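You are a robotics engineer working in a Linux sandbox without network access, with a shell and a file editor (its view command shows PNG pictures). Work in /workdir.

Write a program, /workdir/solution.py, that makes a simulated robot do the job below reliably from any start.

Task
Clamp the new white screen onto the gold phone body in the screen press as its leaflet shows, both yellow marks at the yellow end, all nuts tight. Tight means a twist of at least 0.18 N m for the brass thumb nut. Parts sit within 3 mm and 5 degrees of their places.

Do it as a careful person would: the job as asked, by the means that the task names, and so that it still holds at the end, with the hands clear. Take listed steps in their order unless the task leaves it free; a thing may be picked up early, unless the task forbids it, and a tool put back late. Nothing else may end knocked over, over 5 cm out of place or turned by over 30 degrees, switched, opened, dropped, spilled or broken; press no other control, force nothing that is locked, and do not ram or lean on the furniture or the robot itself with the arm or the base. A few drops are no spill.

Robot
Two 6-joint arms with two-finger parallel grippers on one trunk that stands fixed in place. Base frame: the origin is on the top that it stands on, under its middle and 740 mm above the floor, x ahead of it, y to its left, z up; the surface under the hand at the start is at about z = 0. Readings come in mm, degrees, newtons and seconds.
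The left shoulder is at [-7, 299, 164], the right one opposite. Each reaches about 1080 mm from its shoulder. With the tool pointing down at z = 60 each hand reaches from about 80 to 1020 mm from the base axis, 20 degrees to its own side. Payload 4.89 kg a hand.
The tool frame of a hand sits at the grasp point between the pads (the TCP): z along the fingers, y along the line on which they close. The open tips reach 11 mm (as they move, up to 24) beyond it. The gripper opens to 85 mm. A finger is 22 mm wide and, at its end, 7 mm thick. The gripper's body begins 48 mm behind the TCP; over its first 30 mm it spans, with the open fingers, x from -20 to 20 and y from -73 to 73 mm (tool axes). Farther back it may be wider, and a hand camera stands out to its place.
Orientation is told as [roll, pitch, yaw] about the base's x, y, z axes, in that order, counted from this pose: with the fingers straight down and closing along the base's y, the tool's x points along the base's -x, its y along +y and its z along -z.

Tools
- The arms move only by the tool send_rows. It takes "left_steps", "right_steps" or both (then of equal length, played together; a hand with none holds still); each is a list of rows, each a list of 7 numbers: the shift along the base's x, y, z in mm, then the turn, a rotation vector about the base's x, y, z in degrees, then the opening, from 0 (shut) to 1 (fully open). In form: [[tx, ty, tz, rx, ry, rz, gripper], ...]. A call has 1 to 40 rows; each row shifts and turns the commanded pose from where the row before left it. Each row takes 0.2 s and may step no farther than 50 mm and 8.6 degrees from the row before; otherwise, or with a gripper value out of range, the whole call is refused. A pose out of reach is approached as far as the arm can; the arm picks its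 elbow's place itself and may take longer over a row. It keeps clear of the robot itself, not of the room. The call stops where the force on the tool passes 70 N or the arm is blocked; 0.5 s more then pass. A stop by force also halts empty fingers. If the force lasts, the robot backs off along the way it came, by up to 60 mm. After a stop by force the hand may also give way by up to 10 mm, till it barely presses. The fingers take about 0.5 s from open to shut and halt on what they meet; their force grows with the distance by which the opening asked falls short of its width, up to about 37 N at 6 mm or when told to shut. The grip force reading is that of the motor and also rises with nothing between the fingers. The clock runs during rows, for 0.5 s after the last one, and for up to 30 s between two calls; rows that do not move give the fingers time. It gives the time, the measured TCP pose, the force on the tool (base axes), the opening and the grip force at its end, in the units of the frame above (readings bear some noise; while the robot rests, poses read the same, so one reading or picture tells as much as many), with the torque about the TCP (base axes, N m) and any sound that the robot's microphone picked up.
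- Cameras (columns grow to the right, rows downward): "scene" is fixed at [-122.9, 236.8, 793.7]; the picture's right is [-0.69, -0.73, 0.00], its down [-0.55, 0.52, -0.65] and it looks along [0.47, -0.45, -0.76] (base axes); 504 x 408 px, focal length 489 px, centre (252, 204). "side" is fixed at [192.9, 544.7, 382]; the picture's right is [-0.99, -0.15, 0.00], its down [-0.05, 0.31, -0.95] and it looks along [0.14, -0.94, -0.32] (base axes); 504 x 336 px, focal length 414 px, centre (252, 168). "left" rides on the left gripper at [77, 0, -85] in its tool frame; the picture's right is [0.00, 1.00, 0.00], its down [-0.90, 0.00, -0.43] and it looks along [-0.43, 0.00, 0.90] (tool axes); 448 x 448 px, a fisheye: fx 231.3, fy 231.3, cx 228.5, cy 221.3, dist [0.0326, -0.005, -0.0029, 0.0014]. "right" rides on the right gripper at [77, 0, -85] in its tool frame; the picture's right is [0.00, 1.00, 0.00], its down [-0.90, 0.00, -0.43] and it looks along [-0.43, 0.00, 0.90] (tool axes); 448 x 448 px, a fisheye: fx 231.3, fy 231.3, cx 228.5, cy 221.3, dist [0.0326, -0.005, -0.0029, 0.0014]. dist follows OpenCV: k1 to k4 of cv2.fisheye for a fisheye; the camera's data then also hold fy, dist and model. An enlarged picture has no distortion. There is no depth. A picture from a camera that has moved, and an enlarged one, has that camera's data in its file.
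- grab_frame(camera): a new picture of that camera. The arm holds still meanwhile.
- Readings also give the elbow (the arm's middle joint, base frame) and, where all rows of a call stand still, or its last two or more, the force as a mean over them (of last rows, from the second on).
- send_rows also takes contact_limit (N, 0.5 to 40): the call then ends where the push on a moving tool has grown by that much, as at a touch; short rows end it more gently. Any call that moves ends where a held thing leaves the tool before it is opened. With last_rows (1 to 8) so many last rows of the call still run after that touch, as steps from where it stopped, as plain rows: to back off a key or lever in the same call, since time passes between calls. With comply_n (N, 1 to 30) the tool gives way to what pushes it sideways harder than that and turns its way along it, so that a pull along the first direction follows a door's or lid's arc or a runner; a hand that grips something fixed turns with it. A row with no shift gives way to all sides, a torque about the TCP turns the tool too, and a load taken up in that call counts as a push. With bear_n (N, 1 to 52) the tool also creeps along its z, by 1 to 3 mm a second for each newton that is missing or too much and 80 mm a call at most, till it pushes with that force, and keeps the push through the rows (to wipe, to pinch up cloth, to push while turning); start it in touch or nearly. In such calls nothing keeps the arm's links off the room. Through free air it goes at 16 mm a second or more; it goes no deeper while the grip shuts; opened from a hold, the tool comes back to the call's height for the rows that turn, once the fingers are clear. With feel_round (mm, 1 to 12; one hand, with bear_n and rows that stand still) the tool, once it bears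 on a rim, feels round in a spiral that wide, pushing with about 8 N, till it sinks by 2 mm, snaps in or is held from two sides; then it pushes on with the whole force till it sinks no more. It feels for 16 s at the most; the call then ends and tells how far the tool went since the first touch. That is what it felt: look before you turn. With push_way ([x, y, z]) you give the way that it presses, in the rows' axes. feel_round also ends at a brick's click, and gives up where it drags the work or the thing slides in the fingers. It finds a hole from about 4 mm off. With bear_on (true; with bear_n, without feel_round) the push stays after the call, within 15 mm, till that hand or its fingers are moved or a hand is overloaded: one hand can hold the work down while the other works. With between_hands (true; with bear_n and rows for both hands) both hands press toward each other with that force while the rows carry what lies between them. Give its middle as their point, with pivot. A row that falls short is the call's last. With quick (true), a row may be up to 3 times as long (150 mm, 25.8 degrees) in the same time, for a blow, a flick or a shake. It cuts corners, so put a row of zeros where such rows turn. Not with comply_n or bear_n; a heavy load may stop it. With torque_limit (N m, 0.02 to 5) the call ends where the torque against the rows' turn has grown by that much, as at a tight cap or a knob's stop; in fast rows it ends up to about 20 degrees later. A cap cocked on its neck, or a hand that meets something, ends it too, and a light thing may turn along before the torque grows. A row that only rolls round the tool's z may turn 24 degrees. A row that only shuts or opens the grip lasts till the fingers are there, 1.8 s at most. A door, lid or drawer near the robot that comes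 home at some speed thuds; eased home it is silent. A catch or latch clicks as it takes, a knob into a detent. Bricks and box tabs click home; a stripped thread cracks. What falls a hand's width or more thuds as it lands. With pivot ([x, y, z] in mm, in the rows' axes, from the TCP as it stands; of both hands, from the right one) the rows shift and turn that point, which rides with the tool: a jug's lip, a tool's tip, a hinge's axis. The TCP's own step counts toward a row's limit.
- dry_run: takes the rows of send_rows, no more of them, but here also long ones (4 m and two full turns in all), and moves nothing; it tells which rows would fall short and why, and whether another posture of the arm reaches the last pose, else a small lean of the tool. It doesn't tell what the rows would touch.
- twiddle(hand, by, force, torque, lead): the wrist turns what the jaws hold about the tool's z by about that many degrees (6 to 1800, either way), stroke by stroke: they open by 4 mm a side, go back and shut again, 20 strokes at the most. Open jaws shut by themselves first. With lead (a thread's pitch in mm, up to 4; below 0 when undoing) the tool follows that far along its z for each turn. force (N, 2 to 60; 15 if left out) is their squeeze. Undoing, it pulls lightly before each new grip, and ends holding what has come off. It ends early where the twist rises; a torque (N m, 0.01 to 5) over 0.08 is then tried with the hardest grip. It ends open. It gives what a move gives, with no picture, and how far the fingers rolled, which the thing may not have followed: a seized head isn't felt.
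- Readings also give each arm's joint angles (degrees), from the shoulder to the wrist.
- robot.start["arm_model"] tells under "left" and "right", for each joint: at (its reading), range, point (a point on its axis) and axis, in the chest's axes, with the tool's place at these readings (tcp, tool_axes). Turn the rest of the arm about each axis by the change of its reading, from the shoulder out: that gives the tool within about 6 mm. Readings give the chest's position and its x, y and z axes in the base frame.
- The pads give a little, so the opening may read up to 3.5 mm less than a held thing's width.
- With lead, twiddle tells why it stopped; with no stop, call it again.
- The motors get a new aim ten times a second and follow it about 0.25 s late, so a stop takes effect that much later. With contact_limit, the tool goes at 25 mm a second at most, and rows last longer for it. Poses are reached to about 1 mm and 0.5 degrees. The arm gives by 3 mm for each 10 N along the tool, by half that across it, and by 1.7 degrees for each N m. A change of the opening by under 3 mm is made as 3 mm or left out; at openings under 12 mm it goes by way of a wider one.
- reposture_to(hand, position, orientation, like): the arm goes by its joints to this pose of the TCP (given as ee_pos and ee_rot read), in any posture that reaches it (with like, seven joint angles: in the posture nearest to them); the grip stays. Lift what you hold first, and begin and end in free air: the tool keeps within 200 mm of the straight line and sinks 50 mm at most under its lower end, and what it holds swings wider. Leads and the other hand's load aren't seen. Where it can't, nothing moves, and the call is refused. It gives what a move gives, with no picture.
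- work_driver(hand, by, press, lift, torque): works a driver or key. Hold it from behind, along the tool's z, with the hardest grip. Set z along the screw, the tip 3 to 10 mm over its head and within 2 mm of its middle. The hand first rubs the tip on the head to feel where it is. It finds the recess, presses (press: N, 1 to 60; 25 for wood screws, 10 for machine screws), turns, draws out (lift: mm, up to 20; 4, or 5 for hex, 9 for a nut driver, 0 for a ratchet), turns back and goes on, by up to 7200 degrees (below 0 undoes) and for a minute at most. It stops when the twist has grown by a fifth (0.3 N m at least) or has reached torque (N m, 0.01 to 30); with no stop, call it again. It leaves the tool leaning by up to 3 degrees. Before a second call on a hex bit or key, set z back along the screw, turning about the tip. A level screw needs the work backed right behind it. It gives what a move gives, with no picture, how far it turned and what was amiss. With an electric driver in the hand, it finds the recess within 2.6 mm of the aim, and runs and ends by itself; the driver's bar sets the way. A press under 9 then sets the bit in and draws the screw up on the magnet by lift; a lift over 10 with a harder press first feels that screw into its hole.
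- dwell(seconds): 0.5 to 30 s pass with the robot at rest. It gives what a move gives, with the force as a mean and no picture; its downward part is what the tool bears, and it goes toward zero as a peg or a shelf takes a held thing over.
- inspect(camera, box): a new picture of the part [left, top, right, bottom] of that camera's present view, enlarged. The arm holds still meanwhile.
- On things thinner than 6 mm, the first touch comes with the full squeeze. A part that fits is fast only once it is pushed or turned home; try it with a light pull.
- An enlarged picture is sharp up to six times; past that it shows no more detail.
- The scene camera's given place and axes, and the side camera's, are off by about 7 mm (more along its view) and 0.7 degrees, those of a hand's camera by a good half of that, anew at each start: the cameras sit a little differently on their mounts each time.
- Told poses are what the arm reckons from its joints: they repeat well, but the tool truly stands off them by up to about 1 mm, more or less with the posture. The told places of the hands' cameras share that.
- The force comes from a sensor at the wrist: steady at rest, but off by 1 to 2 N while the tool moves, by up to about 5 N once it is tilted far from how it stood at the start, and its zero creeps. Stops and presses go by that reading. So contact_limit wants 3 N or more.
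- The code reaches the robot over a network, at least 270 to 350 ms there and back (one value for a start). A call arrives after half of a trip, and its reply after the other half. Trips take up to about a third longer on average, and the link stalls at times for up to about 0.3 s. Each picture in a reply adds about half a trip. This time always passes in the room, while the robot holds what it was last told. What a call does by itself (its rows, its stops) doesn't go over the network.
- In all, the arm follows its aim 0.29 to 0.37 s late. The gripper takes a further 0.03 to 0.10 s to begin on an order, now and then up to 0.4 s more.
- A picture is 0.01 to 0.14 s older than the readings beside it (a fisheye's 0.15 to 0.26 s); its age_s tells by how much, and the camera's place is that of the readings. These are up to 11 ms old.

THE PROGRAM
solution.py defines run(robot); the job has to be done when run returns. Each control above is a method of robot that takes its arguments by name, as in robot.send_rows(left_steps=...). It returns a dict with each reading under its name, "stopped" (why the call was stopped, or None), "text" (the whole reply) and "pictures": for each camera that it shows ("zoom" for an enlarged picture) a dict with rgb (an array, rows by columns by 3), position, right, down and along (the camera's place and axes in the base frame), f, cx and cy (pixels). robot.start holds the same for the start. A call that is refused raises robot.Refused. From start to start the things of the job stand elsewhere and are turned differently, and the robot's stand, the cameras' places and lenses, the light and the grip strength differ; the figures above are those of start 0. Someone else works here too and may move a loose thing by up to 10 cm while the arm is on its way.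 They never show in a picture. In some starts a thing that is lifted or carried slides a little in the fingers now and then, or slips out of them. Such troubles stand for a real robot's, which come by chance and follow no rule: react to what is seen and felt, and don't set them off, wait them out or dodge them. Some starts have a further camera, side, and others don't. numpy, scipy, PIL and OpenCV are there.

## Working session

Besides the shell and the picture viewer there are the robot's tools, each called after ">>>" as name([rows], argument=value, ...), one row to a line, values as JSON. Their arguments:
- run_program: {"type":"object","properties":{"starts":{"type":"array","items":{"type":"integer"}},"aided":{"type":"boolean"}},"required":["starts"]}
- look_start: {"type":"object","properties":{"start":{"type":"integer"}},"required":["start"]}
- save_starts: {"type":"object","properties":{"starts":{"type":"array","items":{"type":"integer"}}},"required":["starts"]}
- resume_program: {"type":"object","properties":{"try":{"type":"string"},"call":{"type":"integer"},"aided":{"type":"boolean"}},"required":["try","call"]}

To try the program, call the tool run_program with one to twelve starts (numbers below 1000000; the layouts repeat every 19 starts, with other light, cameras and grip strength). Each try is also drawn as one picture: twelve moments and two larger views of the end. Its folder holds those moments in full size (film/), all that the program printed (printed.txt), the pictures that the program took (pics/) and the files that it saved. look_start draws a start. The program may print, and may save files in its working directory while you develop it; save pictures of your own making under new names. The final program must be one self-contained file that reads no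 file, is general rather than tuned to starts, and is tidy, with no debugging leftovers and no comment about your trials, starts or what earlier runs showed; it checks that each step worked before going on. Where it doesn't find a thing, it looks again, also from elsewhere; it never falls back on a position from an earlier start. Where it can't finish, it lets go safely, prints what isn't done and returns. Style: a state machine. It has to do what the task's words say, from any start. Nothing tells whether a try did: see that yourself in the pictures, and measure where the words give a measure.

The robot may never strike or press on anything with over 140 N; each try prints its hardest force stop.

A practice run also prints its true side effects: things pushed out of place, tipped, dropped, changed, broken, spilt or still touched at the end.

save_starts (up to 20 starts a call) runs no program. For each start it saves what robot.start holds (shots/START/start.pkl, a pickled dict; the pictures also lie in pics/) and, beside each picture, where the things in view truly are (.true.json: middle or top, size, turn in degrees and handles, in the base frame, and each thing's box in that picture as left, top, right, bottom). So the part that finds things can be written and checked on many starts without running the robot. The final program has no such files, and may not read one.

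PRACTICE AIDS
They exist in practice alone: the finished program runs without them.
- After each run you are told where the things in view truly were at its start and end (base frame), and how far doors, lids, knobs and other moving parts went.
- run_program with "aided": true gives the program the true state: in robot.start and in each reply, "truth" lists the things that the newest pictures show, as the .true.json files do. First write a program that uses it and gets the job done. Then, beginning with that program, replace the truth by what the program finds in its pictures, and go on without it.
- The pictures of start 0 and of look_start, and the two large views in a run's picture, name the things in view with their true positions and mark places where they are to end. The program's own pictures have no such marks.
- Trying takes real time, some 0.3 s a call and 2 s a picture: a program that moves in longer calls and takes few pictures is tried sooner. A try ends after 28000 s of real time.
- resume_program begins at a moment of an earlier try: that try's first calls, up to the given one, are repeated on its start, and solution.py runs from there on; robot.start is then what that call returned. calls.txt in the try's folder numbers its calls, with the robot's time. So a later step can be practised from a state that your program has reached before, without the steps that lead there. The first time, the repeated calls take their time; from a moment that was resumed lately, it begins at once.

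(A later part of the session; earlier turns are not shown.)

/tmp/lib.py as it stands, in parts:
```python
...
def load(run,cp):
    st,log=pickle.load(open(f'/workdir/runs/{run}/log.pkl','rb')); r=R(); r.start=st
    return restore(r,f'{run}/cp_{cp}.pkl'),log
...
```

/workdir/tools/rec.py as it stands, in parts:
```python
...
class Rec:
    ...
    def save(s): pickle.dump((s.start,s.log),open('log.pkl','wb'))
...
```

>>> run_program(starts=[210,211,212,213,214,215,216,217,218,219,220,221])

```text
start 210: the program ran to its end; ended at 1867 s after 557 calls; force stops 0; side effects: none; picture: runs/064_start210/film.png
truly, at the start (base frame, mm): gold phone body middle [200.0, -84.0, 4.0], turned -109.0 degrees; new white screen middle [259.0, -292.0, 15.0], turned -89.0 degrees; red pressure plate middle [436.0, -238.0, 17.0], turned -6.0 degrees; orange buffer middle [324.0, -206.0, 8.0], turned 16.0 degrees; orange buffer middle [397.0, -343.0, 8.0], turned 137.0 degrees; orange buffer middle [154.0, -311.0, 8.0], turned 162.0 degrees; orange buffer middle [425.0, -129.0, 8.0], turned -67.0 degrees; brass thumb nut middle [319.0, -371.0, 7.0], turned 108.0 degrees; brass thumb nut middle [247.0, -448.0, 7.0], turned 4.0 degrees; brass thumb nut middle [461.0, -389.0, 7.0], turned 13.0 degrees; brass thumb nut middle [379.0, -452.0, 7.0], turned -102.0 degrees; screen press leaflet middle [619.0, -195.0, 133.0], turned -90.0 degrees; folded orange t-shirt middle [270.0, -712.0, 29.0], turned -89.0 degrees; folded orange t-shirt middle [277.0, -709.0, 9.0], turned -91.0 degrees; rear housing middle [356.0, 220.0, 14.0], turned -90.0 degrees; screen rest middle [259.0, -292.0, 7.0], turned -89.0 degrees
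truly, at the end (base frame, mm): gold phone body middle [356.0, -40.0, 18.0], turned -90.0 degrees; new white screen middle [357.0, -39.0, 22.0], turned -90.0 degrees; red pressure plate middle [357.0, -39.0, 40.0], turned 90.0 degrees; orange buffer middle [307.0, -85.0, 40.0], turned 33.0 degrees; orange buffer middle [406.0, 6.0, 40.0], turned -170.0 degrees; orange buffer middle [306.0, 6.0, 40.0], turned 171.0 degrees; orange buffer middle [407.0, -85.0, 40.0], turned -128.0 degrees; brass thumb nut middle [406.0, -86.0, 55.0], turned 119.0 degrees; brass thumb nut middle [406.0, 6.0, 55.0], turned 21.0 degrees; brass thumb nut middle [306.0, 6.0, 55.0], turned 42.0 degrees; brass thumb nut middle [306.0, -86.0, 55.0], turned -73.0 degrees; rear housing middle [356.0, 220.0, 14.0], turned -90.0 degrees; bar phone leaflet middle [620.0, 365.0, 133.0], turned -90.0 degrees; steel inner frame middle [416.0, 345.0, 4.0], turned -90.0 degrees; number keypad middle [416.0, 505.0, 3.0], turned -90.0 degrees; call key strip middle [346.0, 505.0, 3.0], turned -90.0 degrees
put buffer: the orange buffer is no longer where it was
The screen is clamped.

start 211: the program ran to its end; ended at 2224 s after 653 calls; force stops 0; side effects: none; picture: runs/064_start211/film.png
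truly, at the start (base frame, mm): gold phone body middle [142.0, -171.0, 4.0], turned 178.0 degrees; new white screen middle [249.0, -267.0, 15.0], turned -89.0 degrees; red pressure plate middle [447.0, -181.0, 17.0], turned 0.0 degrees; orange buffer middle [428.0, -360.0, 8.0], turned 171.0 degrees; orange buffer middle [225.0, -330.0, 8.0], turned 120.0 degrees; orange buffer middle [467.0, -488.0, 8.0], turned -128.0 degrees; orange buffer middle [271.0, -126.0, 8.0], turned -57.0 degrees; brass thumb nut middle [348.0, -307.0, 7.0], turned 52.0 degrees; brass thumb nut middle [219.0, -440.0, 7.0], turned -93.0 degrees; brass thumb nut middle [443.0, -317.0, 7.0], turned -113.0 degrees; brass thumb nut middle [271.0, -397.0, 7.0], turned -170.0 degrees; folded orange t-shirt middle [270.0, -712.0, 29.0], turned -89.0 degrees; folded orange t-shirt middle [277.0, -709.0, 9.0], turned -91.0 degrees; screen press leaflet middle [619.0, -195.0, 133.0], turned -90.0 degrees
truly, at the end (base frame, mm): gold phone body middle [357.0, -40.0, 18.0], turned -90.0 degrees; new white screen middle [356.0, -40.0, 22.0], turned -90.0 degrees; red pressure plate middle [356.0, -39.0, 40.0], turned 90.0 degrees; orange buffer middle [407.0, -86.0, 40.0], turned 161.0 degrees; orange buffer middle [307.0, 6.0, 40.0], turned 170.0 degrees; orange buffer middle [306.0, -86.0, 40.0], turned -68.0 degrees; orange buffer middle [407.0, 6.0, 40.0], turned -81.0 degrees; brass thumb nut middle [306.0, -86.0, 55.0], turned 56.0 degrees; brass thumb nut middle [306.0, 6.0, 55.0], turned -51.0 degrees; brass thumb nut middle [406.0, 6.0, 55.0], turned -115.0 degrees; brass thumb nut middle [406.0, -86.0, 55.0], turned 50.0 degrees; rear housing middle [356.0, 220.0, 14.0], turned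 -90.0 degrees; bar phone leaflet middle [620.0, 365.0, 133.0], turned -90.0 degrees; steel inner frame middle [416.0, 345.0, 4.0], turned -90.0 degrees; number keypad middle [416.0, 505.0, 3.0], turned -90.0 degrees; call key strip middle [346.0, 505.0, 3.0], turned -90.0 degrees
put nut: the right arm did not arrive (stopped in row 5 (right hand): the held thing left the tool; the commanded pose is now the measured one)
The screen is clamped.

start 212: the program ran to its end; ended at 1777 s after 501 calls; force stops 0; side effects: none; picture: runs/064_start212/film.png
truly, at the start (base frame, mm): gold phone body middle [151.0, -71.0, 4.0], turned 74.0 degrees; new white screen middle [296.0, -270.0, 15.0], turned -90.0 degrees; red pressure plate middle [439.0, -228.0, 17.0], turned 10.0 degrees; orange buffer middle [414.0, -356.0, 8.0], turned 160.0 degrees; orange buffer middle [88.0, -225.0, 8.0], turned 103.0 degrees; orange buffer middle [246.0, -464.0, 8.0], turned 113.0 degrees; orange buffer middle [217.0, -154.0, 8.0], turned 177.0 degrees; brass thumb nut middle [469.0, -335.0, 7.0], turned 66.0 degrees; brass thumb nut middle [344.0, -431.0, 7.0], turned 89.0 degrees; brass thumb nut middle [309.0, -361.0, 7.0], turned 98.0 degrees; brass thumb nut middle [452.0, -398.0, 7.0], turned 111.0 degrees; folded orange t-shirt middle [270.0, -712.0, 29.0], turned -89.0 degrees; folded orange t-shirt middle [277.0, -709.0, 9.0], turned -91.0 degrees; screen press leaflet middle [619.0, -195.0, 133.0], turned -90.0 degrees; screen rest middle [296.0, -270.0, 7.0], turned -90.0 degrees; rear housing middle [356.0, 220.0, 14.0], turned -90.0 degrees
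truly, at the end (base frame, mm): gold phone body middle [356.0, -40.0, 18.0], turned -90.0 degrees; new white screen middle [356.0, -40.0, 22.0], turned -90.0 degrees; red pressure plate middle [355.0, -40.0, 40.0], turned 90.0 degrees; orange buffer middle [307.0, -86.0, 40.0], turned -167.0 degrees; orange buffer middle [306.0, 6.0, 40.0], turned 48.0 degrees; orange buffer middle [407.0, -86.0, 40.0], turned 157.0 degrees; orange buffer middle [407.0, 6.0, 40.0], turned -179.0 degrees; brass thumb nut middle [406.0, -86.0, 55.0], turned 65.0 degrees; brass thumb nut middle [306.0, 6.0, 55.0], turned 127.0 degrees; brass thumb nut middle [306.0, -86.0, 55.0], turned 112.0 degrees; brass thumb nut middle [406.0, 6.0, 55.0], turned 126.0 degrees; rear housing middle [356.0, 220.0, 14.0], turned -90.0 degrees; bar phone leaflet middle [620.0, 365.0, 133.0], turned -90.0 degrees; number keypad middle [416.0, 505.0, 3.0], turned -90.0 degrees; steel inner frame middle [416.0, 345.0, 4.0], turned -90.0 degrees; call key strip middle [346.0, 505.0, 3.0], turned -90.0 degrees
The screen is clamped.

start 213: the program ran to its end; ended at 1968 s after 628 calls; force stops 0; side effects: none; picture: runs/064_start213/film.png
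truly, at the start (base frame, mm): gold phone body middle [275.0, -165.0, 4.0], turned -101.0 degrees; new white screen middle [236.0, -282.0, 15.0], turned -78.0 degrees; red pressure plate middle [451.0, -220.0, 17.0], turned 0.0 degrees; orange buffer middle [562.0, -446.0, 8.0], turned 157.0 degrees; orange buffer middle [358.0, -239.0, 8.0], turned -28.0 degrees; orange buffer middle [165.0, -400.0, 8.0], turned 152.0 degrees; orange buffer middle [431.0, -445.0, 8.0], turned 159.0 degrees; brass thumb nut middle [367.0, -379.0, 7.0], turned 81.0 degrees; brass thumb nut middle [303.0, -364.0, 7.0], turned 122.0 degrees; brass thumb nut middle [436.0, -344.0, 7.0], turned 68.0 degrees; brass thumb nut middle [479.0, -478.0, 7.0], turned -76.0 degrees; screen press leaflet middle [619.0, -195.0, 133.0], turned -90.0 degrees; folded orange t-shirt middle [270.0, -712.0, 29.0], turned -89.0 degrees; folded orange t-shirt middle [277.0, -709.0, 9.0], turned -91.0 degrees
truly, at the end (base frame, mm): gold phone body middle [357.0, -40.0, 18.0], turned -90.0 degrees; new white screen middle [356.0, -40.0, 22.0], turned -90.0 degrees; red pressure plate middle [356.0, -40.0, 40.0], turned 90.0 degrees; orange buffer middle [407.0, -86.0, 40.0], turned 162.0 degrees; orange buffer middle [305.0, -86.0, 40.0], turned 6.0 degrees; orange buffer middle [306.0, 7.0, 40.0], turned -149.0 degrees; orange buffer middle [406.0, 7.0, 40.0], turned -140.0 degrees; brass thumb nut middle [306.0, -86.0, 55.0], turned 106.0 degrees; brass thumb nut middle [306.0, 6.0, 55.0], turned 156.0 degrees; brass thumb nut middle [406.0, 6.0, 55.0], turned 74.0 degrees; brass thumb nut middle [406.0, -86.0, 55.0], turned -56.0 degrees; rear housing middle [356.0, 220.0, 14.0], turned -90.0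 degrees; bar phone leaflet middle [620.0, 365.0, 133.0], turned -90.0 degrees; steel inner frame middle [416.0, 345.0, 4.0], turned -90.0 degrees; number keypad middle [416.0, 505.0, 3.0], turned -90.0 degrees; call key strip middle [346.0, 505.0, 3.0], turned -90.0 degrees
put buffer: the hand met something on its way down
put buffer: the hand met something on its way down
The screen is clamped.

start 214: the program ran to its end; ended at 2023 s after 652 calls; force stops 0; side effects: none; picture: runs/064_start214/film.png
truly, at the start (base frame, mm): gold phone body middle [157.0, -81.0, 4.0], turned -173.0 degrees; new white screen middle [214.0, -200.0, 15.0], turned -94.0 degrees; red pressure plate middle [390.0, -161.0, 17.0], turned 0.0 degrees; orange buffer middle [444.0, -417.0, 8.0], turned 100.0 degrees; orange buffer middle [252.0, -65.0, 8.0], turned 76.0 degrees; orange buffer middle [403.0, -286.0, 8.0], turned 172.0 degrees; orange buffer middle [238.0, -271.0, 8.0], turned -64.0 degrees; brass thumb nut middle [281.0, -338.0, 7.0], turned 118.0 degrees; brass thumb nut middle [224.0, -327.0, 7.0], turned -50.0 degrees; brass thumb nut middle [339.0, -287.0, 7.0], turned 38.0 degrees; brass thumb nut middle [298.0, -401.0, 7.0], turned 100.0 degrees; screen press leaflet middle [569.0, -145.0, 133.0], turned -90.0 degrees; folded orange t-shirt middle [220.0, -662.0, 29.0], turned -89.0 degrees; folded orange t-shirt middle [227.0, -659.0, 9.0], turned -91.0 degrees; screen rest middle [214.0, -200.0, 7.0], turned -94.0 degrees
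truly, at the end (base frame, mm): gold phone body middle [306.0, 10.0, 18.0], turned -90.0 degrees; new white screen middle [306.0, 10.0, 22.0], turned -90.0 degrees; red pressure plate middle [306.0, 11.0, 40.0], turned 90.0 degrees; orange buffer middle [256.0, -37.0, 40.0], turned 159.0 degrees; orange buffer middle [257.0, 57.0, 40.0], turned 48.0 degrees; orange buffer middle [357.0, 56.0, 40.0], turned -138.0 degrees; orange buffer middle [356.0, -36.0, 40.0], turned -39.0 degrees; brass thumb nut middle [356.0, -36.0, 55.0], turned 138.0 degrees; brass thumb nut middle [356.0, 56.0, 55.0], turned -30.0 degrees; brass thumb nut middle [256.0, -36.0, 55.0], turned 61.0 degrees; brass thumb nut middle [256.0, 56.0, 55.0], turned 160.0 degrees; rear housing middle [306.0, 270.0, 14.0], turned -90.0 degrees; bar phone leaflet middle [570.0, 415.0, 133.0], turned -90.0 degrees; steel inner frame middle [366.0, 395.0, 4.0], turned -90.0 degrees; screen rest middle [214.0, -200.0, 7.0], turned -94.0 degrees; number keypad middle [366.0, 555.0, 3.0], turned -90.0 degrees
The screen is clamped.

start 215: the program ran to its end; ended at 2031 s after 631 calls; force stops 0; side effects: none; picture: runs/064_start215/film.png
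truly, at the start (base frame, mm): gold phone body middle [165.0, -231.0, 4.0], turned -143.0 degrees; new white screen middle [226.0, -428.0, 15.0], turned -59.0 degrees; red pressure plate middle [445.0, -410.0, 17.0], turned 3.0 degrees; orange buffer middle [76.0, -611.0, 8.0], turned 44.0 degrees; orange buffer middle [368.0, -528.0, 8.0], turned 139.0 degrees; orange buffer middle [436.0, -674.0, 8.0], turned 11.0 degrees; orange buffer middle [179.0, -680.0, 8.0], turned 156.0 degrees; brass thumb nut middle [251.0, -532.0, 7.0], turned 132.0 degrees; brass thumb nut middle [329.0, -607.0, 7.0], turned 43.0 degrees; brass thumb nut middle [324.0, -552.0, 7.0], turned 27.0 degrees; brass thumb nut middle [371.0, -689.0, 7.0], turned -74.0 degrees; folded orange t-shirt middle [270.0, -912.0, 29.0], turned -89.0 degrees; folded orange t-shirt middle [277.0, -909.0, 9.0], turned -91.0 degrees; rear housing middle [356.0, 20.0, 14.0], turned -90.0 degrees; steel inner frame middle [416.0, 145.0, 4.0], turned -90.0 degrees; bar phone leaflet middle [620.0, 165.0, 133.0], turned -90.0 degrees
truly, at the end (base frame, mm): gold phone body middle [356.0, -240.0, 18.0], turned -90.0 degrees; new white screen middle [356.0, -240.0, 22.0], turned -90.0 degrees; red pressure plate middle [356.0, -239.0, 40.0], turned 90.0 degrees; orange buffer middle [406.0, -286.0, 40.0], turned 171.0 degrees; orange buffer middle [407.0, -194.0, 40.0], turned -155.0 degrees; orange buffer middle [306.0, -286.0, 40.0], turned 56.0 degrees; orange buffer middle [306.0, -194.0, 40.0], turned -90.0 degrees; brass thumb nut middle [406.0, -194.0, 55.0], turned 159.0 degrees; brass thumb nut middle [406.0, -286.0, 55.0], turned 118.0 degrees; brass thumb nut middle [306.0, -286.0, 55.0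], turned 53.0 degrees; brass thumb nut middle [306.0, -194.0, 55.0], turned -39.0 degrees; rear housing middle [356.0, 20.0, 14.0], turned -90.0 degrees; screen rest middle [226.0, -428.0, 7.0], turned -59.0 degrees; number keypad middle [416.0, 305.0, 3.0], turned -90.0 degrees; call key strip middle [346.0, 305.0, 3.0], turned -90.0 degrees; screen press leaflet middle [619.0, -405.0, 133.0], turned -89.0 degrees
lay body: the right arm did not arrive (stopped in row 10 (right hand): the held thing left the tool; the commanded pose is now the measured one)
put nut: the right arm did not arrive (stopped in row 10 (right hand): the held thing left the tool; the commanded pose is now the measured one)
The screen is clamped.

start 216: the program ran to its end; ended at 2012 s after 608 calls; force stops 0; side effects: none; picture: runs/064_start216/film.png
truly, at the start (base frame, mm): gold phone body middle [144.0, -122.0, 4.0], turned -69.0 degrees; new white screen middle [287.0, -222.0, 15.0], turned -94.0 degrees; red pressure plate middle [433.0, -224.0, 17.0], turned 2.0 degrees; orange buffer middle [171.0, -421.0, 8.0], turned 121.0 degrees; orange buffer middle [153.0, -235.0, 8.0], turned -68.0 degrees; orange buffer middle [307.0, -282.0, 8.0], turned -55.0 degrees; orange buffer middle [307.0, -483.0, 8.0], turned -101.0 degrees; brass thumb nut middle [470.0, -343.0, 7.0], turned 88.0 degrees; brass thumb nut middle [235.0, -319.0, 7.0], turned -109.0 degrees; brass thumb nut middle [368.0, -359.0, 7.0], turned 73.0 degrees; brass thumb nut middle [248.0, -376.0, 7.0], turned -147.0 degrees; folded orange t-shirt middle [270.0, -712.0, 29.0], turned -89.0 degrees; folded orange t-shirt middle [277.0, -709.0, 9.0], turned -91.0 degrees; screen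 press leaflet middle [619.0, -195.0, 133.0], turned -90.0 degrees; screen rest middle [287.0, -222.0, 7.0], turned -94.0 degrees; rear housing middle [356.0, 220.0, 14.0], turned -90.0 degrees
truly, at the end (base frame, mm): gold phone body middle [356.0, -40.0, 18.0], turned -90.0 degrees; new white screen middle [357.0, -40.0, 22.0], turned -90.0 degrees; red pressure plate middle [356.0, -39.0, 40.0], turned 90.0 degrees; orange buffer middle [307.0, 7.0, 40.0], turned -180.0 degrees; orange buffer middle [406.0, -85.0, 40.0], turned -109.0 degrees; orange buffer middle [307.0, -86.0, 40.0], turned -37.0 degrees; orange buffer middle [406.0, 7.0, 40.0], turned -58.0 degrees; brass thumb nut middle [406.0, 6.0, 55.0], turned 95.0 degrees; brass thumb nut middle [306.0, 6.0, 55.0], turned -101.0 degrees; brass thumb nut middle [306.0, -86.0, 55.0], turned 80.0 degrees; brass thumb nut middle [406.0, -86.0, 55.0], turned -163.0 degrees; rear housing middle [356.0, 220.0, 14.0], turned -90.0 degrees; screen rest middle [287.0, -222.0, 7.0], turned -94.0 degrees; bar phone leaflet middle [620.0, 365.0, 133.0], turned -90.0 degrees; steel inner frame middle [416.0, 345.0, 4.0], turned -90.0 degrees; number keypad middle [416.0, 505.0, 3.0], turned -90.0 degrees
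lay screen: the right arm did not arrive (stopped in row 4 (right hand): the held thing left the tool; the commanded pose is now the measured one)
put buffer: the orange buffer is no longer where it was
The screen is clamped.

start 217: the program ran to its end; ended at 1914 s after 572 calls; force stops 0; side effects: none; picture: runs/064_start217/film.png
truly, at the start (base frame, mm): gold phone body middle [203.0, -275.0, 4.0], turned 79.0 degrees; new white screen middle [229.0, -363.0, 15.0], turned -92.0 degrees; red pressure plate middle [394.0, -309.0, 17.0], turned 2.0 degrees; orange buffer middle [340.0, -539.0, 8.0], turned -155.0 degrees; orange buffer middle [360.0, -414.0, 8.0], turned -177.0 degrees; orange buffer middle [206.0, -124.0, 8.0], turned 164.0 degrees; orange buffer middle [304.0, -265.0, 8.0], turned -16.0 degrees; brass thumb nut middle [280.0, -452.0, 7.0], turned 131.0 degrees; brass thumb nut middle [216.0, -427.0, 7.0], turned 131.0 degrees; brass thumb nut middle [279.0, -535.0, 7.0], turned -120.0 degrees; brass thumb nut middle [391.0, -501.0, 7.0], turned 16.0 degrees; folded orange t-shirt middle [220.0, -812.0, 29.0], turned -89.0 degrees; folded orange t-shirt middle [227.0, -809.0, 9.0], turned -91.0 degrees; rear housing middle [306.0, 120.0, 14.0], turned -90.0 degrees; screen press leaflet middle [569.0, -295.0, 133.0], turned -90.0 degrees
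truly, at the end (base frame, mm): gold phone body middle [306.0, -140.0, 18.0], turned -90.0 degrees; new white screen middle [306.0, -140.0, 22.0], turned -90.0 degrees; red pressure plate middle [306.0, -140.0, 40.0], turned 90.0 degrees; orange buffer middle [357.0, -93.0, 40.0], turned -81.0 degrees; orange buffer middle [357.0, -186.0, 40.0], turned -133.0 degrees; orange buffer middle [256.0, -94.0, 40.0], turned -150.0 degrees; orange buffer middle [257.0, -186.0, 40.0], turned 5.0 degrees; brass thumb nut middle [256.0, -186.0, 55.0], turned 160.0 degrees; brass thumb nut middle [356.0, -186.0, 55.0], turned 139.0 degrees; brass thumb nut middle [256.0, -94.0, 55.0], turned -42.0 degrees; brass thumb nut middle [356.0, -94.0, 55.0], turned 45.0 degrees; rear housing middle [306.0, 120.0, 14.0], turned -90.0 degrees; bar phone leaflet middle [570.0, 265.0, 133.0], turned -90.0 degrees; number keypad middle [366.0, 405.0, 3.0], turned -90.0 degrees; screen rest middle [229.0, -363.0, 7.0], turned -92.0 degrees; call key strip middle [296.0, 405.0, 3.0], turned -90.0 degrees
The screen is clamped.

start 218: the program ran to its end; ended at 2260 s after 781 calls; force stops 0; side effects: none; picture: runs/064_start218/film.png
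truly, at the start (base frame, mm): gold phone body middle [249.0, -109.0, 4.0], turned -110.0 degrees; new white screen middle [239.0, -222.0, 15.0], turned -96.0 degrees; red pressure plate middle [395.0, -175.0, 17.0], turned 0.0 degrees; orange buffer middle [127.0, -323.0, 8.0], turned 0.0 degrees; orange buffer middle [210.0, -290.0, 8.0], turned 92.0 degrees; orange buffer middle [174.0, -400.0, 8.0], turned -154.0 degrees; orange buffer middle [58.0, -107.0, 8.0], turned -166.0 degrees; brass thumb nut middle [308.0, -338.0, 7.0], turned 84.0 degrees; brass thumb nut middle [304.0, -427.0, 7.0], turned -97.0 degrees; brass thumb nut middle [374.0, -317.0, 7.0], turned 122.0 degrees; brass thumb nut middle [437.0, -352.0, 7.0], turned 139.0 degrees; folded orange t-shirt middle [220.0, -662.0, 29.0], turned -89.0 degrees; folded orange t-shirt middle [227.0, -659.0, 9.0], turned -91.0 degrees; screen press leaflet middle [569.0, -145.0, 133.0], turned -90.0 degrees; screen rest middle [239.0, -222.0, 7.0], turned -96.0 degrees; rear housing middle [306.0, 270.0, 14.0], turned -90.0 degrees
truly, at the end (base frame, mm): gold phone body middle [306.0, 10.0, 18.0], turned -90.0 degrees; new white screen middle [306.0, 10.0, 22.0], turned -90.0 degrees; red pressure plate middle [306.0, 10.0, 40.0], turned 90.0 degrees; orange buffer middle [256.0, 57.0, 40.0], turned 6.0 degrees; orange buffer middle [356.0, 57.0, 40.0], turned 112.0 degrees; orange buffer middle [356.0, -35.0, 40.0], turned -129.0 degrees; orange buffer middle [256.0, -36.0, 40.0], turned -179.0 degrees; brass thumb nut middle [356.0, -36.0, 55.0], turned 105.0 degrees; brass thumb nut middle [356.0, 56.0, 55.0], turned -27.0 degrees; brass thumb nut middle [256.0, 56.0, 55.0], turned 111.0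 degrees; brass thumb nut middle [256.0, -36.0, 55.0], turned 173.0 degrees; rear housing middle [306.0, 270.0, 14.0], turned -90.0 degrees; bar phone leaflet middle [570.0, 415.0, 133.0], turned -90.0 degrees; steel inner frame middle [366.0, 395.0, 4.0], turned -90.0 degrees; screen rest middle [239.0, -222.0, 7.0], turned -96.0 degrees; number keypad middle [366.0, 555.0, 3.0], turned -90.0 degrees
put nut: the right arm did not arrive (stopped in row 8 (right hand): the held thing left the tool; the commanded pose is now the measured one)
put nut: the right arm did not arrive (stopped in row 4 (right hand): the held thing left the tool; the commanded pose is now the measured one)
put nut: the right arm did not arrive (None)
The screen is clamped.

start 219: the program ran to its end; ended at 2083 s after 682 calls; force stops 0; side effects: none; picture: runs/064_start219/film.png
truly, at the start (base frame, mm): gold phone body middle [150.0, -98.0, 4.0], turned -67.0 degrees; new white screen middle [189.0, -213.0, 15.0], turned -81.0 degrees; red pressure plate middle [451.0, -220.0, 17.0], turned 0.0 degrees; orange buffer middle [399.0, -114.0, 8.0], turned 122.0 degrees; orange buffer middle [486.0, -396.0, 8.0], turned -135.0 degrees; orange buffer middle [463.0, -121.0, 8.0], turned -90.0 degrees; orange buffer middle [305.0, -427.0, 8.0], turned -55.0 degrees; brass thumb nut middle [288.0, -261.0, 7.0], turned -104.0 degrees; brass thumb nut middle [368.0, -339.0, 7.0], turned -150.0 degrees; brass thumb nut middle [323.0, -213.0, 7.0], turned 80.0 degrees; brass thumb nut middle [434.0, -369.0, 7.0], turned 86.0 degrees; screen press leaflet middle [619.0, -195.0, 133.0], turned -90.0 degrees; folded orange t-shirt middle [270.0, -712.0, 29.0],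 turned -89.0 degrees; folded orange t-shirt middle [277.0, -709.0, 9.0], turned -91.0 degrees
truly, at the end (base frame, mm): gold phone body middle [356.0, -40.0, 18.0], turned -90.0 degrees; new white screen middle [356.0, -40.0, 22.0], turned -90.0 degrees; red pressure plate middle [356.0, -39.0, 40.0], turned 90.0 degrees; orange buffer middle [306.0, 7.0, 40.0], turned 81.0 degrees; orange buffer middle [306.0, -85.0, 40.0], turned -74.0 degrees; orange buffer middle [406.0, -86.0, 40.0], turned -60.0 degrees; orange buffer middle [406.0, 5.0, 40.0], turned 173.0 degrees; brass thumb nut middle [306.0, -86.0, 55.0], turned -119.0 degrees; brass thumb nut middle [306.0, 6.0, 55.0], turned 62.0 degrees; brass thumb nut middle [406.0, 6.0, 55.0], turned 53.0 degrees; brass thumb nut middle [406.0, -86.0, 55.0], turned 90.0 degrees; rear housing middle [356.0, 220.0, 14.0], turned -90.0 degrees; bar phone leaflet middle [620.0, 365.0, 133.0], turned -90.0 degrees; screen rest middle [189.0, -213.0, 7.0], turned -81.0 degrees; steel inner frame middle [416.0, 345.0, 4.0], turned -90.0 degrees; number keypad middle [416.0, 505.0, 3.0], turned -90.0 degrees
put buffer: the right arm did not arrive (stopped in row 4 (right hand): the held thing left the tool; the commanded pose is now the measured one)
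put nut: the right arm did not arrive (stopped in row 5 (right hand): the held thing left the tool; the commanded pose is now the measured one)
The screen is clamped.

start 220: the program ran to its end; ended at 2045 s after 649 calls; force stops 0; side effects: none; picture: runs/064_start220/film.png
truly, at the start (base frame, mm): gold phone body middle [198.0, -97.0, 4.0], turned -87.0 degrees; new white screen middle [307.0, -269.0, 15.0], turned -86.0 degrees; red pressure plate middle [451.0, -220.0, 17.0], turned 0.0 degrees; orange buffer middle [417.0, -441.0, 8.0], turned 67.0 degrees; orange buffer middle [287.0, -471.0, 8.0], turned -15.0 degrees; orange buffer middle [132.0, -264.0, 8.0], turned -128.0 degrees; orange buffer middle [343.0, -475.0, 8.0], turned 141.0 degrees; brass thumb nut middle [254.0, -355.0, 7.0], turned -165.0 degrees; brass thumb nut middle [311.0, -406.0, 7.0], turned 101.0 degrees; brass thumb nut middle [448.0, -332.0, 7.0], turned 26.0 degrees; brass thumb nut middle [360.0, -338.0, 7.0], turned 95.0 degrees; screen press leaflet middle [619.0, -195.0, 133.0], turned -90.0 degrees; screen rest middle [307.0, -269.0, 7.0], turned -86.0 degrees; rear housing middle [356.0, 220.0, 14.0], turned -90.0 degrees
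truly, at the end (base frame, mm): gold phone body middle [357.0, -40.0, 18.0], turned -90.0 degrees; new white screen middle [356.0, -40.0, 22.0], turned -90.0 degrees; red pressure plate middle [356.0, -40.0, 40.0], turned 90.0 degrees; orange buffer middle [406.0, 7.0, 40.0], turned 128.0 degrees; orange buffer middle [407.0, -86.0, 40.0], turned 59.0 degrees; orange buffer middle [306.0, 5.0, 40.0], turned -141.0 degrees; orange buffer middle [306.0, -87.0, 40.0], turned -141.0 degrees; brass thumb nut middle [406.0, -86.0, 55.0], turned -157.0 degrees; brass thumb nut middle [306.0, -86.0, 55.0], turned 104.0 degrees; brass thumb nut middle [406.0, 6.0, 55.0], turned 13.0 degrees; brass thumb nut middle [306.0, 6.0, 55.0], turned 147.0 degrees; rear housing middle [356.0, 220.0, 14.0], turned -90.0 degrees; bar phone leaflet middle [620.0, 365.0, 133.0], turned -90.0 degrees; steel inner frame middle [416.0, 345.0, 4.0], turned -90.0 degrees; number keypad middle [416.0, 505.0, 3.0], turned -90.0 degrees; call key strip middle [346.0, 505.0, 3.0], turned -90.0 degrees
put nut: the right arm did not arrive (stopped in row 6 (right hand): the held thing left the tool; the commanded pose is now the measured one)
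put nut: the right arm did not arrive (stopped in row 5 (right hand): the held thing left the tool; the commanded pose is now the measured one)
The screen is clamped.

start 221: the program ran to its end; ended at 1760 s after 538 calls; force stops 0; side effects: none; picture: runs/064_start221/film.png
truly, at the start (base frame, mm): gold phone body middle [198.0, -87.0, 4.0], turned -141.0 degrees; new white screen middle [176.0, -255.0, 15.0], turned -53.0 degrees; red pressure plate middle [205.0, -444.0, 17.0], turned -105.0 degrees; orange buffer middle [347.0, -463.0, 8.0], turned -11.0 degrees; orange buffer middle [451.0, -344.0, 8.0], turned 112.0 degrees; orange buffer middle [476.0, -415.0, 8.0], turned -18.0 degrees; orange buffer middle [294.0, -211.0, 8.0], turned -10.0 degrees; brass thumb nut middle [303.0, -335.0, 7.0], turned -108.0 degrees; brass thumb nut middle [336.0, -418.0, 7.0], turned -89.0 degrees; brass thumb nut middle [377.0, -297.0, 7.0], turned -168.0 degrees; brass thumb nut middle [415.0, -413.0, 7.0], turned -113.0 degrees; screen press leaflet middle [610.0, -186.0, 133.0], turned -89.0 degrees; folded orange t-shirt middle [270.0, -712.0, 29.0], turned -89.0 degrees; folded orange t-shirt middle [277.0, -709.0, 9.0], turned -91.0 degrees; rear housing middle [356.0, 220.0, 14.0], turned -90.0 degrees; screen rest middle [176.0, -255.0, 7.0], turned -53.0 degrees
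truly, at the end (base frame, mm): gold phone body middle [356.0, -40.0, 18.0], turned -90.0 degrees; new white screen middle [356.0, -40.0, 22.0], turned -90.0 degrees; red pressure plate middle [356.0, -40.0, 40.0], turned -90.0 degrees; orange buffer middle [406.0, 5.0, 40.0], turned 51.0 degrees; orange buffer middle [307.0, -86.0, 40.0], turned 145.0 degrees; orange buffer middle [306.0, 6.0, 40.0], turned 42.0 degrees; orange buffer middle [406.0, -86.0, 40.0], turned 7.0 degrees; brass thumb nut middle [406.0, -86.0, 55.0], turned -108.0 degrees; brass thumb nut middle [306.0, 6.0, 55.0], turned -47.0 degrees; brass thumb nut middle [406.0, 6.0, 55.0], turned -158.0 degrees; brass thumb nut middle [306.0, -86.0, 55.0], turned -100.0 degrees; rear housing middle [356.0, 220.0, 14.0], turned -90.0 degrees; bar phone leaflet middle [620.0, 365.0, 133.0], turned -90.0 degrees; number keypad middle [416.0, 505.0, 3.0], turned -90.0 degrees; steel inner frame middle [416.0, 345.0, 4.0], turned -90.0 degrees; call key strip middle [346.0, 505.0, 3.0], turned -90.0 degrees
The screen is clamped.
```

```bash
cd /workdir; grep -h -A12 '"screen press leaflet"' shots/6/pics/*.true.json | tr -d ' \n' | cut -c1-400; echo; ls runs/064_start213/pics | tr '\n' ' ' | cut -c1-1500; echo; ls runs/064_start213/film; grep -n -v "send_rows\|dry_run" runs/064_start213/calls.txt | awk '{printf "%s:%s ", $2, $4}' | cut -c1-1800
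```

```text
000_left.json 000_left.png 000_right.json 000_right.png 000_scene.json 000_scene.png 000_side.json 000_side.png 004_right.json 004_right.png 007_right.json 007_right.png 010_right.json 010_right.png 013_right.json 013_right.png 016_zoom.json 016_zoom.png 020_zoom.json 020_zoom.png 023_zoom.json 023_zoom.png 027_zoom.json 027_zoom.png 030_zoom.json 030_zoom.png 034_zoom.json 034_zoom.png 038_zoom.json 038_zoom.png 041_zoom.json 041_zoom.png 043_zoom.json 043_zoom.png 048_zoom.json 048_zoom.png 070_zoom.json 070_zoom.png 080_zoom.json 080_zoom.png 083_zoom.json 083_zoom.png 085_zoom.json 085_zoom.png 090_zoom.json 090_zoom.png 110_zoom.json 110_zoom.png 127_zoom.json 127_zoom.png 136_zoom.json 136_zoom.png 138_zoom.json 138_zoom.png 140_zoom.json 140_zoom.png 145_zoom.json 145_zoom.png 157_zoom.json 157_zoom.png 169_zoom.json 169_zoom.png 171_zoom.json 171_zoom.png 174_zoom.json 174_zoom.png 178_zoom.json 178_zoom.png 188_zoom.json 188_zoom.png 203_zoom.json 203_zoom.png 205_zoom.json 205_zoom.png 207_zoom.json 207_zoom.png 211_zoom.json 211_zoom.png 231_zoom.json 231_zoom.png 243_zoom.json 243_zoom.png 245_zoom.json 245_zoom.png 247_zoom.json 247_zoom.png 256_zoom.json 256_zoom.png 258_zoom.json 258_zoom.png 260_zoom.json 260_zoom.png 263_right.json 263_right.png 265_right.json 265_right.png 267_right.json 267_right.png 269_right.json 269_right.png 271_right.json 271_right.png 274_zoom.json 274_zoom.png 276_zoom.json 276_zoom.png 284_zoom.json 284_zoom.png 287_zoom.json 287_zo

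00_0s.png
01_65s.png
02_100s.png
03_161s.png
04_255s.png
05_406s.png
06_567s.png
07_821s.png
08_1090s.png
09_1385s.png
10_1675s.png
11_1968s.png
9.0:grab_frame 18.4:grab_frame 27.2:grab_frame 36.4:grab_frame 44.1:inspect 50.2:inspect 54.3:inspect 57.5:inspect 61.1:inspect 65.3:inspect 70.6:inspect 76.4:inspect 79.1:inspect 87.8:inspect 116.3:inspect 131.9:inspect 137.1:inspect 140.1:inspect 147.7:inspect 176.4:inspect 201.2:inspect 217.4:inspect 222.4:inspect 225.3:inspect 233.8:inspect 255.0:inspect 277.9:inspect 284.8:inspect 287.2:inspect 294.9:inspect 314.1:inspect 338.5:inspect 343.5:inspect 345.9:inspect 353.7:inspect 383.3:inspect 412.2:inspect 418.1:inspect 420.5:inspect 438.6:inspect 442.3:inspect 447.6:inspect 452.0:grab_frame 456.7:grab_frame 462.1:grab_frame 467.3:grab_frame 472.4:grab_frame 479.2:inspect 481.5:inspect 500.9:inspect 504.6:inspect 509.8:inspect 514.6:grab_frame 519.8:grab_frame 525.2:grab_frame 530.4:grab_frame 535.6:inspect 537.9:inspect 545.6:inspect 567.3:inspect 582.8:inspect 588.4:inspect 590.9:inspect 601.8:inspect 642.5:inspect 645.1:inspect 652.7:inspect 675.2:inspect 691.1:inspect 697.1:inspect 699.4:inspect 707.4:inspect 725.2:inspect 759.4:twiddle 759.7:inspect 821.1:twiddle 821.4:inspect 886.5:twiddle 886.9:inspect 896.7:inspect 899.2:inspect 907.4:inspect 923.8:inspect 959.9:twiddle 960.3:inspect 1024.2:twiddle 1024.6:inspect 1089.8:twiddle 1090.2:inspect 1099.9:inspect 1102.2:inspect 1110.5:inspect 1132.7:inspect 1179.6:twiddle 1179.9:inspect 1246.1:twiddle 1246.4:inspect 1313.7:twiddle 1314.0:inspect 1323.2:inspect 1325.7:inspect 1336.0:inspect 1374.6:inspect 1377.4:inspect 1385.5:inspect 1416.8:inspect 1459.6:twiddle 1459.9:inspect 1524.4:twiddle 1524.7:inspect 1589.7:twiddle 1590.0:inspect 1615.0:twiddle 1636.9:twiddle 1673.2:twiddle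 1706.1:twiddle 1728.0:twiddle 1764.8:twiddle 1786.7:twiddle 1826.7:twiddle 1856.8:twiddle 1882.8:twiddle 1906.0:twiddle 1948.1:twiddle 1
```

View /workdir/runs/064_start213/film.png

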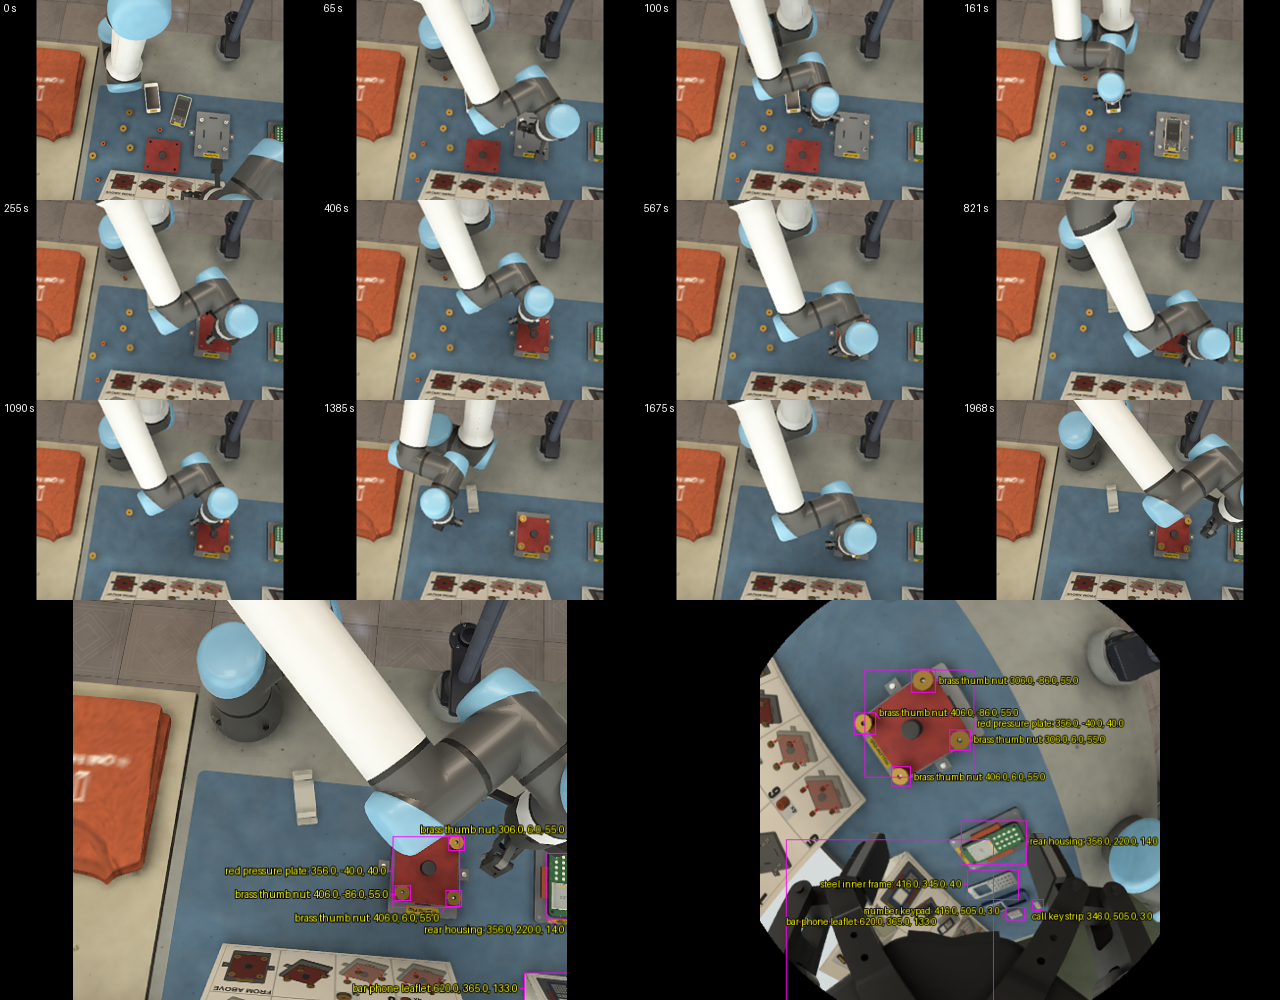

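```bash
cd /workdir; sed -n '247,256p;276,284p' runs/064_start213/calls.txt | tr '\n' ';'; echo; python3 - <<'EOF'
import json,glob
for s in (6,4,12):
    for f in glob.glob(f'/workdir/shots/{s}/pics/*.true.json'):
        d=json.load(open(f)); L=d if isinstance(d,list) else d.get('things',d)
        for t in L:
            if 'press leaflet' in str(t): print(s,f.split('/')[-1],str(t)[:260])
EOF
cat > solution.py <<'EOF'
def run(robot):
    s = robot.start
    print(s["stopped"], s["right_ee_pos"], s["right_ee_rot"], s["right_ft_force"], s["right_wrist_torque"], s["right_width"])
    robot.grab_frame(camera="scene"); robot.grab_frame(camera="right")
EOF
```

```text
247 509.8 s inspect;248 514.2 s send_rows;249 514.6 s grab_frame;250 519.5 s send_rows;251 519.8 s grab_frame;252 524.8 s send_rows;253 525.2 s grab_frame;254 530.0 s send_rows;255 530.4 s grab_frame;256 535.2 s send_rows;276 576.8 s send_rows;277 578.9 s send_rows;278 580.7 s send_rows;279 582.4 s send_rows;280 582.8 s inspect;281 588.1 s send_rows;282 588.4 s inspect;283 590.5 s send_rows;284 590.9 s inspect;
4 000_side.true.json {'name': 'screen press leaflet', 'centre': [619.0, -195.0, 133.0], 'size': [420.0, 193.0, 265.0], 'yaw': -90.0, 'tilt': 0, 'foot_top_z': [0.0, 265.0], 'box': [289, 107, 444, 254]}
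4 000_scene.true.json {'name': 'screen press leaflet', 'centre': [619.0, -195.0, 133.0], 'size': [420.0, 193.0, 265.0], 'yaw': -90.0, 'tilt': 0, 'foot_top_z': [0.0, 265.0], 'box': [0, 30, 156, 308]}
4 000_right.true.json {'name': 'screen press leaflet', 'centre': [619.0, -195.0, 133.0], 'size': [420.0, 193.0, 265.0], 'yaw': -90.0, 'tilt': 0, 'foot_top_z': [0.0, 265.0], 'box': [340, 245, 498, 404]}
4 000_left.true.json {'name': 'screen press leaflet', 'centre': [619.0, -195.0, 133.0], 'size': [420.0, 193.0, 265.0], 'yaw': -90.0, 'tilt': 0, 'foot_top_z': [0.0, 265.0], 'box': [-14, 198, 294, 400]}
12 000_side.true.json {'name': 'screen press leaflet', 'centre': [610.0, -186.0, 133.0], 'size': [420.0, 193.0, 265.0], 'yaw': -89.0, 'tilt': 0, 'foot_top_z': [0.0, 265.0], 'box': [310, 96, 504, 261]}
12 000_scene.true.json {'name': 'screen press leaflet', 'centre': [610.0, -186.0, 133.0], 'size': [420.0, 193.0, 265.0], 'yaw': -89.0, 'tilt': 0, 'foot_top_z': [0.0, 265.0], 'box': [113, 0, 377, 119]}
12 000_right.true.json {'name': 'screen press leaflet', 'centre': [610.0, -186.0, 133.0], 'size': [420.0, 193.0, 265.0], 'yaw': -89.0, 'tilt': 0, 'foot_top_z': [0.0, 265.0], 'box': [246, 220, 487, 408]}
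12 000_left.true.json {'name': 'screen press leaflet', 'centre': [610.0, -186.0, 133.0], 'size': [420.0, 193.0, 265.0], 'yaw': -89.0, 'tilt': 0, 'foot_top_z': [0.0, 265.0], 'box': [45, 223, 286, 391]}
```

```bash
cd /workdir; awk '($2>420 && $2<439)||($2>481 && $2<501)' runs/064_start213/calls.txt | tr '\n' ';'; echo; python3 - <<'EOF'
import json,glob
for f in sorted(glob.glob('/workdir/runs/064_start213/pics/2[4-9]*_zoom.json')):
    d=json.load(open(f)); 
    import numpy as np
    p=np.array(d['position']); a=np.array(d['along']); print(f[-13:], p.round(), (p+a*(8-p[2])/a[2]).round())
EOF
```

```text
208 420.1 s send_rows;209 420.5 s inspect;210 422.0 s dry_run;211 424.6 s send_rows;212 427.2 s send_rows;213 429.0 s send_rows;214 430.9 s send_rows;215 432.7 s send_rows;216 438.2 s send_rows;217 438.6 s inspect;234 481.2 s send_rows;235 481.5 s inspect;236 483.0 s dry_run;237 485.8 s send_rows;238 488.5 s send_rows;239 490.3 s send_rows;240 492.2 s send_rows;241 494.0 s send_rows;242 500.5 s send_rows;243 500.9 s inspect;
243_zoom.json [ 278. -123.  186.] [329. -55.   8.]
245_zoom.json [ 407. -479.  403.] [ 545. -504.    8.]
247_zoom.json [ 412. -404.  404.] [ 551. -397.    8.]
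256_zoom.json [ 371. -118.  186.] [433. -58.   8.]
258_zoom.json [362. -65. 186.] [ 440. -101.    8.]
260_zoom.json [ 417. -130.  187.] [396. -48.   8.]
274_zoom.json [ 407. -475.  404.] [ 550. -496.    8.]
276_zoom.json [ 411. -399.  404.] [ 554. -390.    8.]
284_zoom.json [ 372. -118.  186.] [433. -59.   8.]
287_zoom.json [364. -65. 186.] [ 440. -103.    8.]
289_zoom.json [ 416. -131.  186.] [397. -48.   8.]
```

>>> resume_program(try="064_start213", call=212)

```text
start 213: the program ran to its end; ended at 428 s after 2 calls; force stops 0; side effects: none; picture: runs/065_start213/film.png
truly, at the start (base frame, mm): gold phone body middle [275.0, -165.0, 4.0], turned -101.0 degrees; new white screen middle [236.0, -282.0, 15.0], turned -78.0 degrees; red pressure plate middle [451.0, -220.0, 17.0], turned 0.0 degrees; orange buffer middle [562.0, -446.0, 8.0], turned 157.0 degrees; orange buffer middle [358.0, -239.0, 8.0], turned -28.0 degrees; orange buffer middle [165.0, -400.0, 8.0], turned 152.0 degrees; orange buffer middle [431.0, -445.0, 8.0], turned 159.0 degrees; brass thumb nut middle [367.0, -379.0, 7.0], turned 81.0 degrees; brass thumb nut middle [303.0, -364.0, 7.0], turned 122.0 degrees; brass thumb nut middle [436.0, -344.0, 7.0], turned 68.0 degrees; brass thumb nut middle [479.0, -478.0, 7.0], turned -76.0 degrees; screen press leaflet middle [619.0, -195.0, 133.0], turned -90.0 degrees; folded orange t-shirt middle [270.0, -712.0, 29.0], turned -89.0 degrees; folded orange t-shirt middle [277.0, -709.0, 9.0], turned -91.0 degrees
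truly, at the end (base frame, mm): gold phone body middle [357.0, -40.0, 18.0], turned -90.0 degrees; new white screen middle [356.0, -40.0, 22.0], turned -90.0 degrees; red pressure plate middle [356.0, -40.0, 40.0], turned 90.0 degrees; orange buffer middle [562.0, -446.0, 8.0], turned 157.0 degrees; orange buffer middle [305.0, -86.0, 40.0], turned 6.0 degrees; orange buffer middle [165.0, -400.0, 8.0], turned 152.0 degrees; orange buffer middle [406.0, 7.0, 40.0], turned -140.0 degrees; brass thumb nut middle [367.0, -379.0, 7.0], turned 81.0 degrees; brass thumb nut middle [303.0, -364.0, 7.0], turned 122.0 degrees; brass thumb nut middle [436.0, -344.0, 7.0], turned 68.0 degrees; brass thumb nut middle [479.0, -478.0, 7.0], turned -76.0 degrees; screen press leaflet middle [619.0, -194.0, 133.0], turned -90.0 degrees; bar phone leaflet middle [620.0, 365.0, 133.0], turned -90.0 degrees; screen rest middle [236.0, -282.0, 7.0], turned -78.0 degrees; steel inner frame middle [416.0, 345.0, 4.0], turned -90.0 degrees; number keypad middle [416.0, 505.0, 3.0], turned -90.0 degrees
stopped in row 9 (right hand): the force on the tool changed by as much as was asked; the commanded pose now lies on the row's line, as far along as the tool got [560.3, -446.7, 83.1] [-0.2, 0.2, -15.1] [-0.3, 0.2, -0.1] [-0.04, -0.06, 0.01] 26.0
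```

```bash
cd /workdir; ls runs/065_start213/pics | tail -6; python3 - <<'EOF'
from PIL import Image
import glob
fs=sorted(glob.glob('/workdir/runs/065_start213/pics/*.png'))[-2:]
ims=[Image.open(f) for f in fs]; W=sum(i.width for i in ims); H=max(i.height for i in ims)
o=Image.new('RGB',(W,H)); x=0
for i in ims: o.paste(i,(x,0)); x+=i.width
o.save('/tmp/v213.png'); print(fs)
EOF
```

```text
253_scene.json
253_scene.png
254_right.json
254_right.png
['/workdir/runs/065_start213/pics/253_scene.png', '/workdir/runs/065_start213/pics/254_right.png']
```

View /tmp/v213.png

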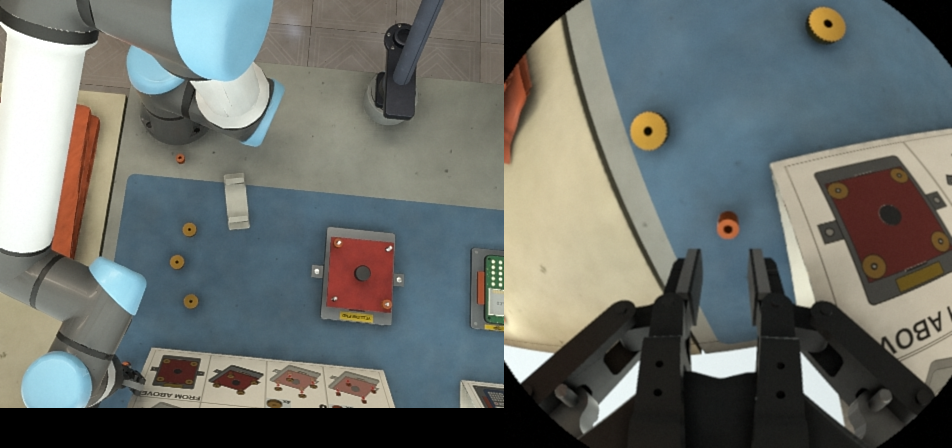

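>>> resume_program(try="064_start215", call=9)

```text
start 215: the program ran to its end; ended at 38 s after 2 calls; force stops 0; side effects: none; picture: runs/066_start215/film.png
truly, at the start (base frame, mm): gold phone body middle [165.0, -231.0, 4.0], turned -143.0 degrees; new white screen middle [226.0, -428.0, 15.0], turned -59.0 degrees; red pressure plate middle [445.0, -410.0, 17.0], turned 3.0 degrees; orange buffer middle [76.0, -611.0, 8.0], turned 44.0 degrees; orange buffer middle [368.0, -528.0, 8.0], turned 139.0 degrees; orange buffer middle [436.0, -674.0, 8.0], turned 11.0 degrees; orange buffer middle [179.0, -680.0, 8.0], turned 156.0 degrees; brass thumb nut middle [251.0, -532.0, 7.0], turned 132.0 degrees; brass thumb nut middle [329.0, -607.0, 7.0], turned 43.0 degrees; brass thumb nut middle [324.0, -552.0, 7.0], turned 27.0 degrees; brass thumb nut middle [371.0, -689.0, 7.0], turned -74.0 degrees; folded orange t-shirt middle [270.0, -912.0, 29.0], turned -89.0 degrees; folded orange t-shirt middle [277.0, -909.0, 9.0], turned -91.0 degrees; rear housing middle [356.0, 20.0, 14.0], turned -90.0 degrees; steel inner frame middle [416.0, 145.0, 4.0], turned -90.0 degrees; bar phone leaflet middle [620.0, 165.0, 133.0], turned -90.0 degrees
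truly, at the end (base frame, mm): gold phone body middle [165.0, -231.0, 4.0], turned -143.0 degrees; new white screen middle [226.0, -428.0, 15.0], turned -59.0 degrees; red pressure plate middle [445.0, -410.0, 17.0], turned 3.0 degrees; orange buffer middle [76.0, -611.0, 8.0], turned 44.0 degrees; orange buffer middle [368.0, -528.0, 8.0], turned 139.0 degrees; orange buffer middle [436.0, -674.0, 8.0], turned 11.0 degrees; orange buffer middle [179.0, -680.0, 8.0], turned 156.0 degrees; brass thumb nut middle [251.0, -532.0, 7.0], turned 132.0 degrees; brass thumb nut middle [329.0, -607.0, 7.0], turned 43.0 degrees; brass thumb nut middle [324.0, -552.0, 7.0], turned 27.0 degrees; brass thumb nut middle [371.0, -689.0, 7.0], turned -74.0 degrees; rear housing middle [356.0, 20.0, 14.0], turned -90.0 degrees; new display middle [281.0, 160.0, 3.0], turned -90.0 degrees; number keypad middle [416.0, 305.0, 3.0], turned -90.0 degrees; call key strip middle [346.0, 305.0, 3.0], turned -90.0 degrees; steel inner frame middle [416.0, 145.0, 4.0], turned -90.0 degrees
None [287.5, -55.0, 330.1] [-0.2, 15.1, 58.0] [0.5, 0.9, 0.3] [-0.12, 0.07, 0.03] 85.2
```

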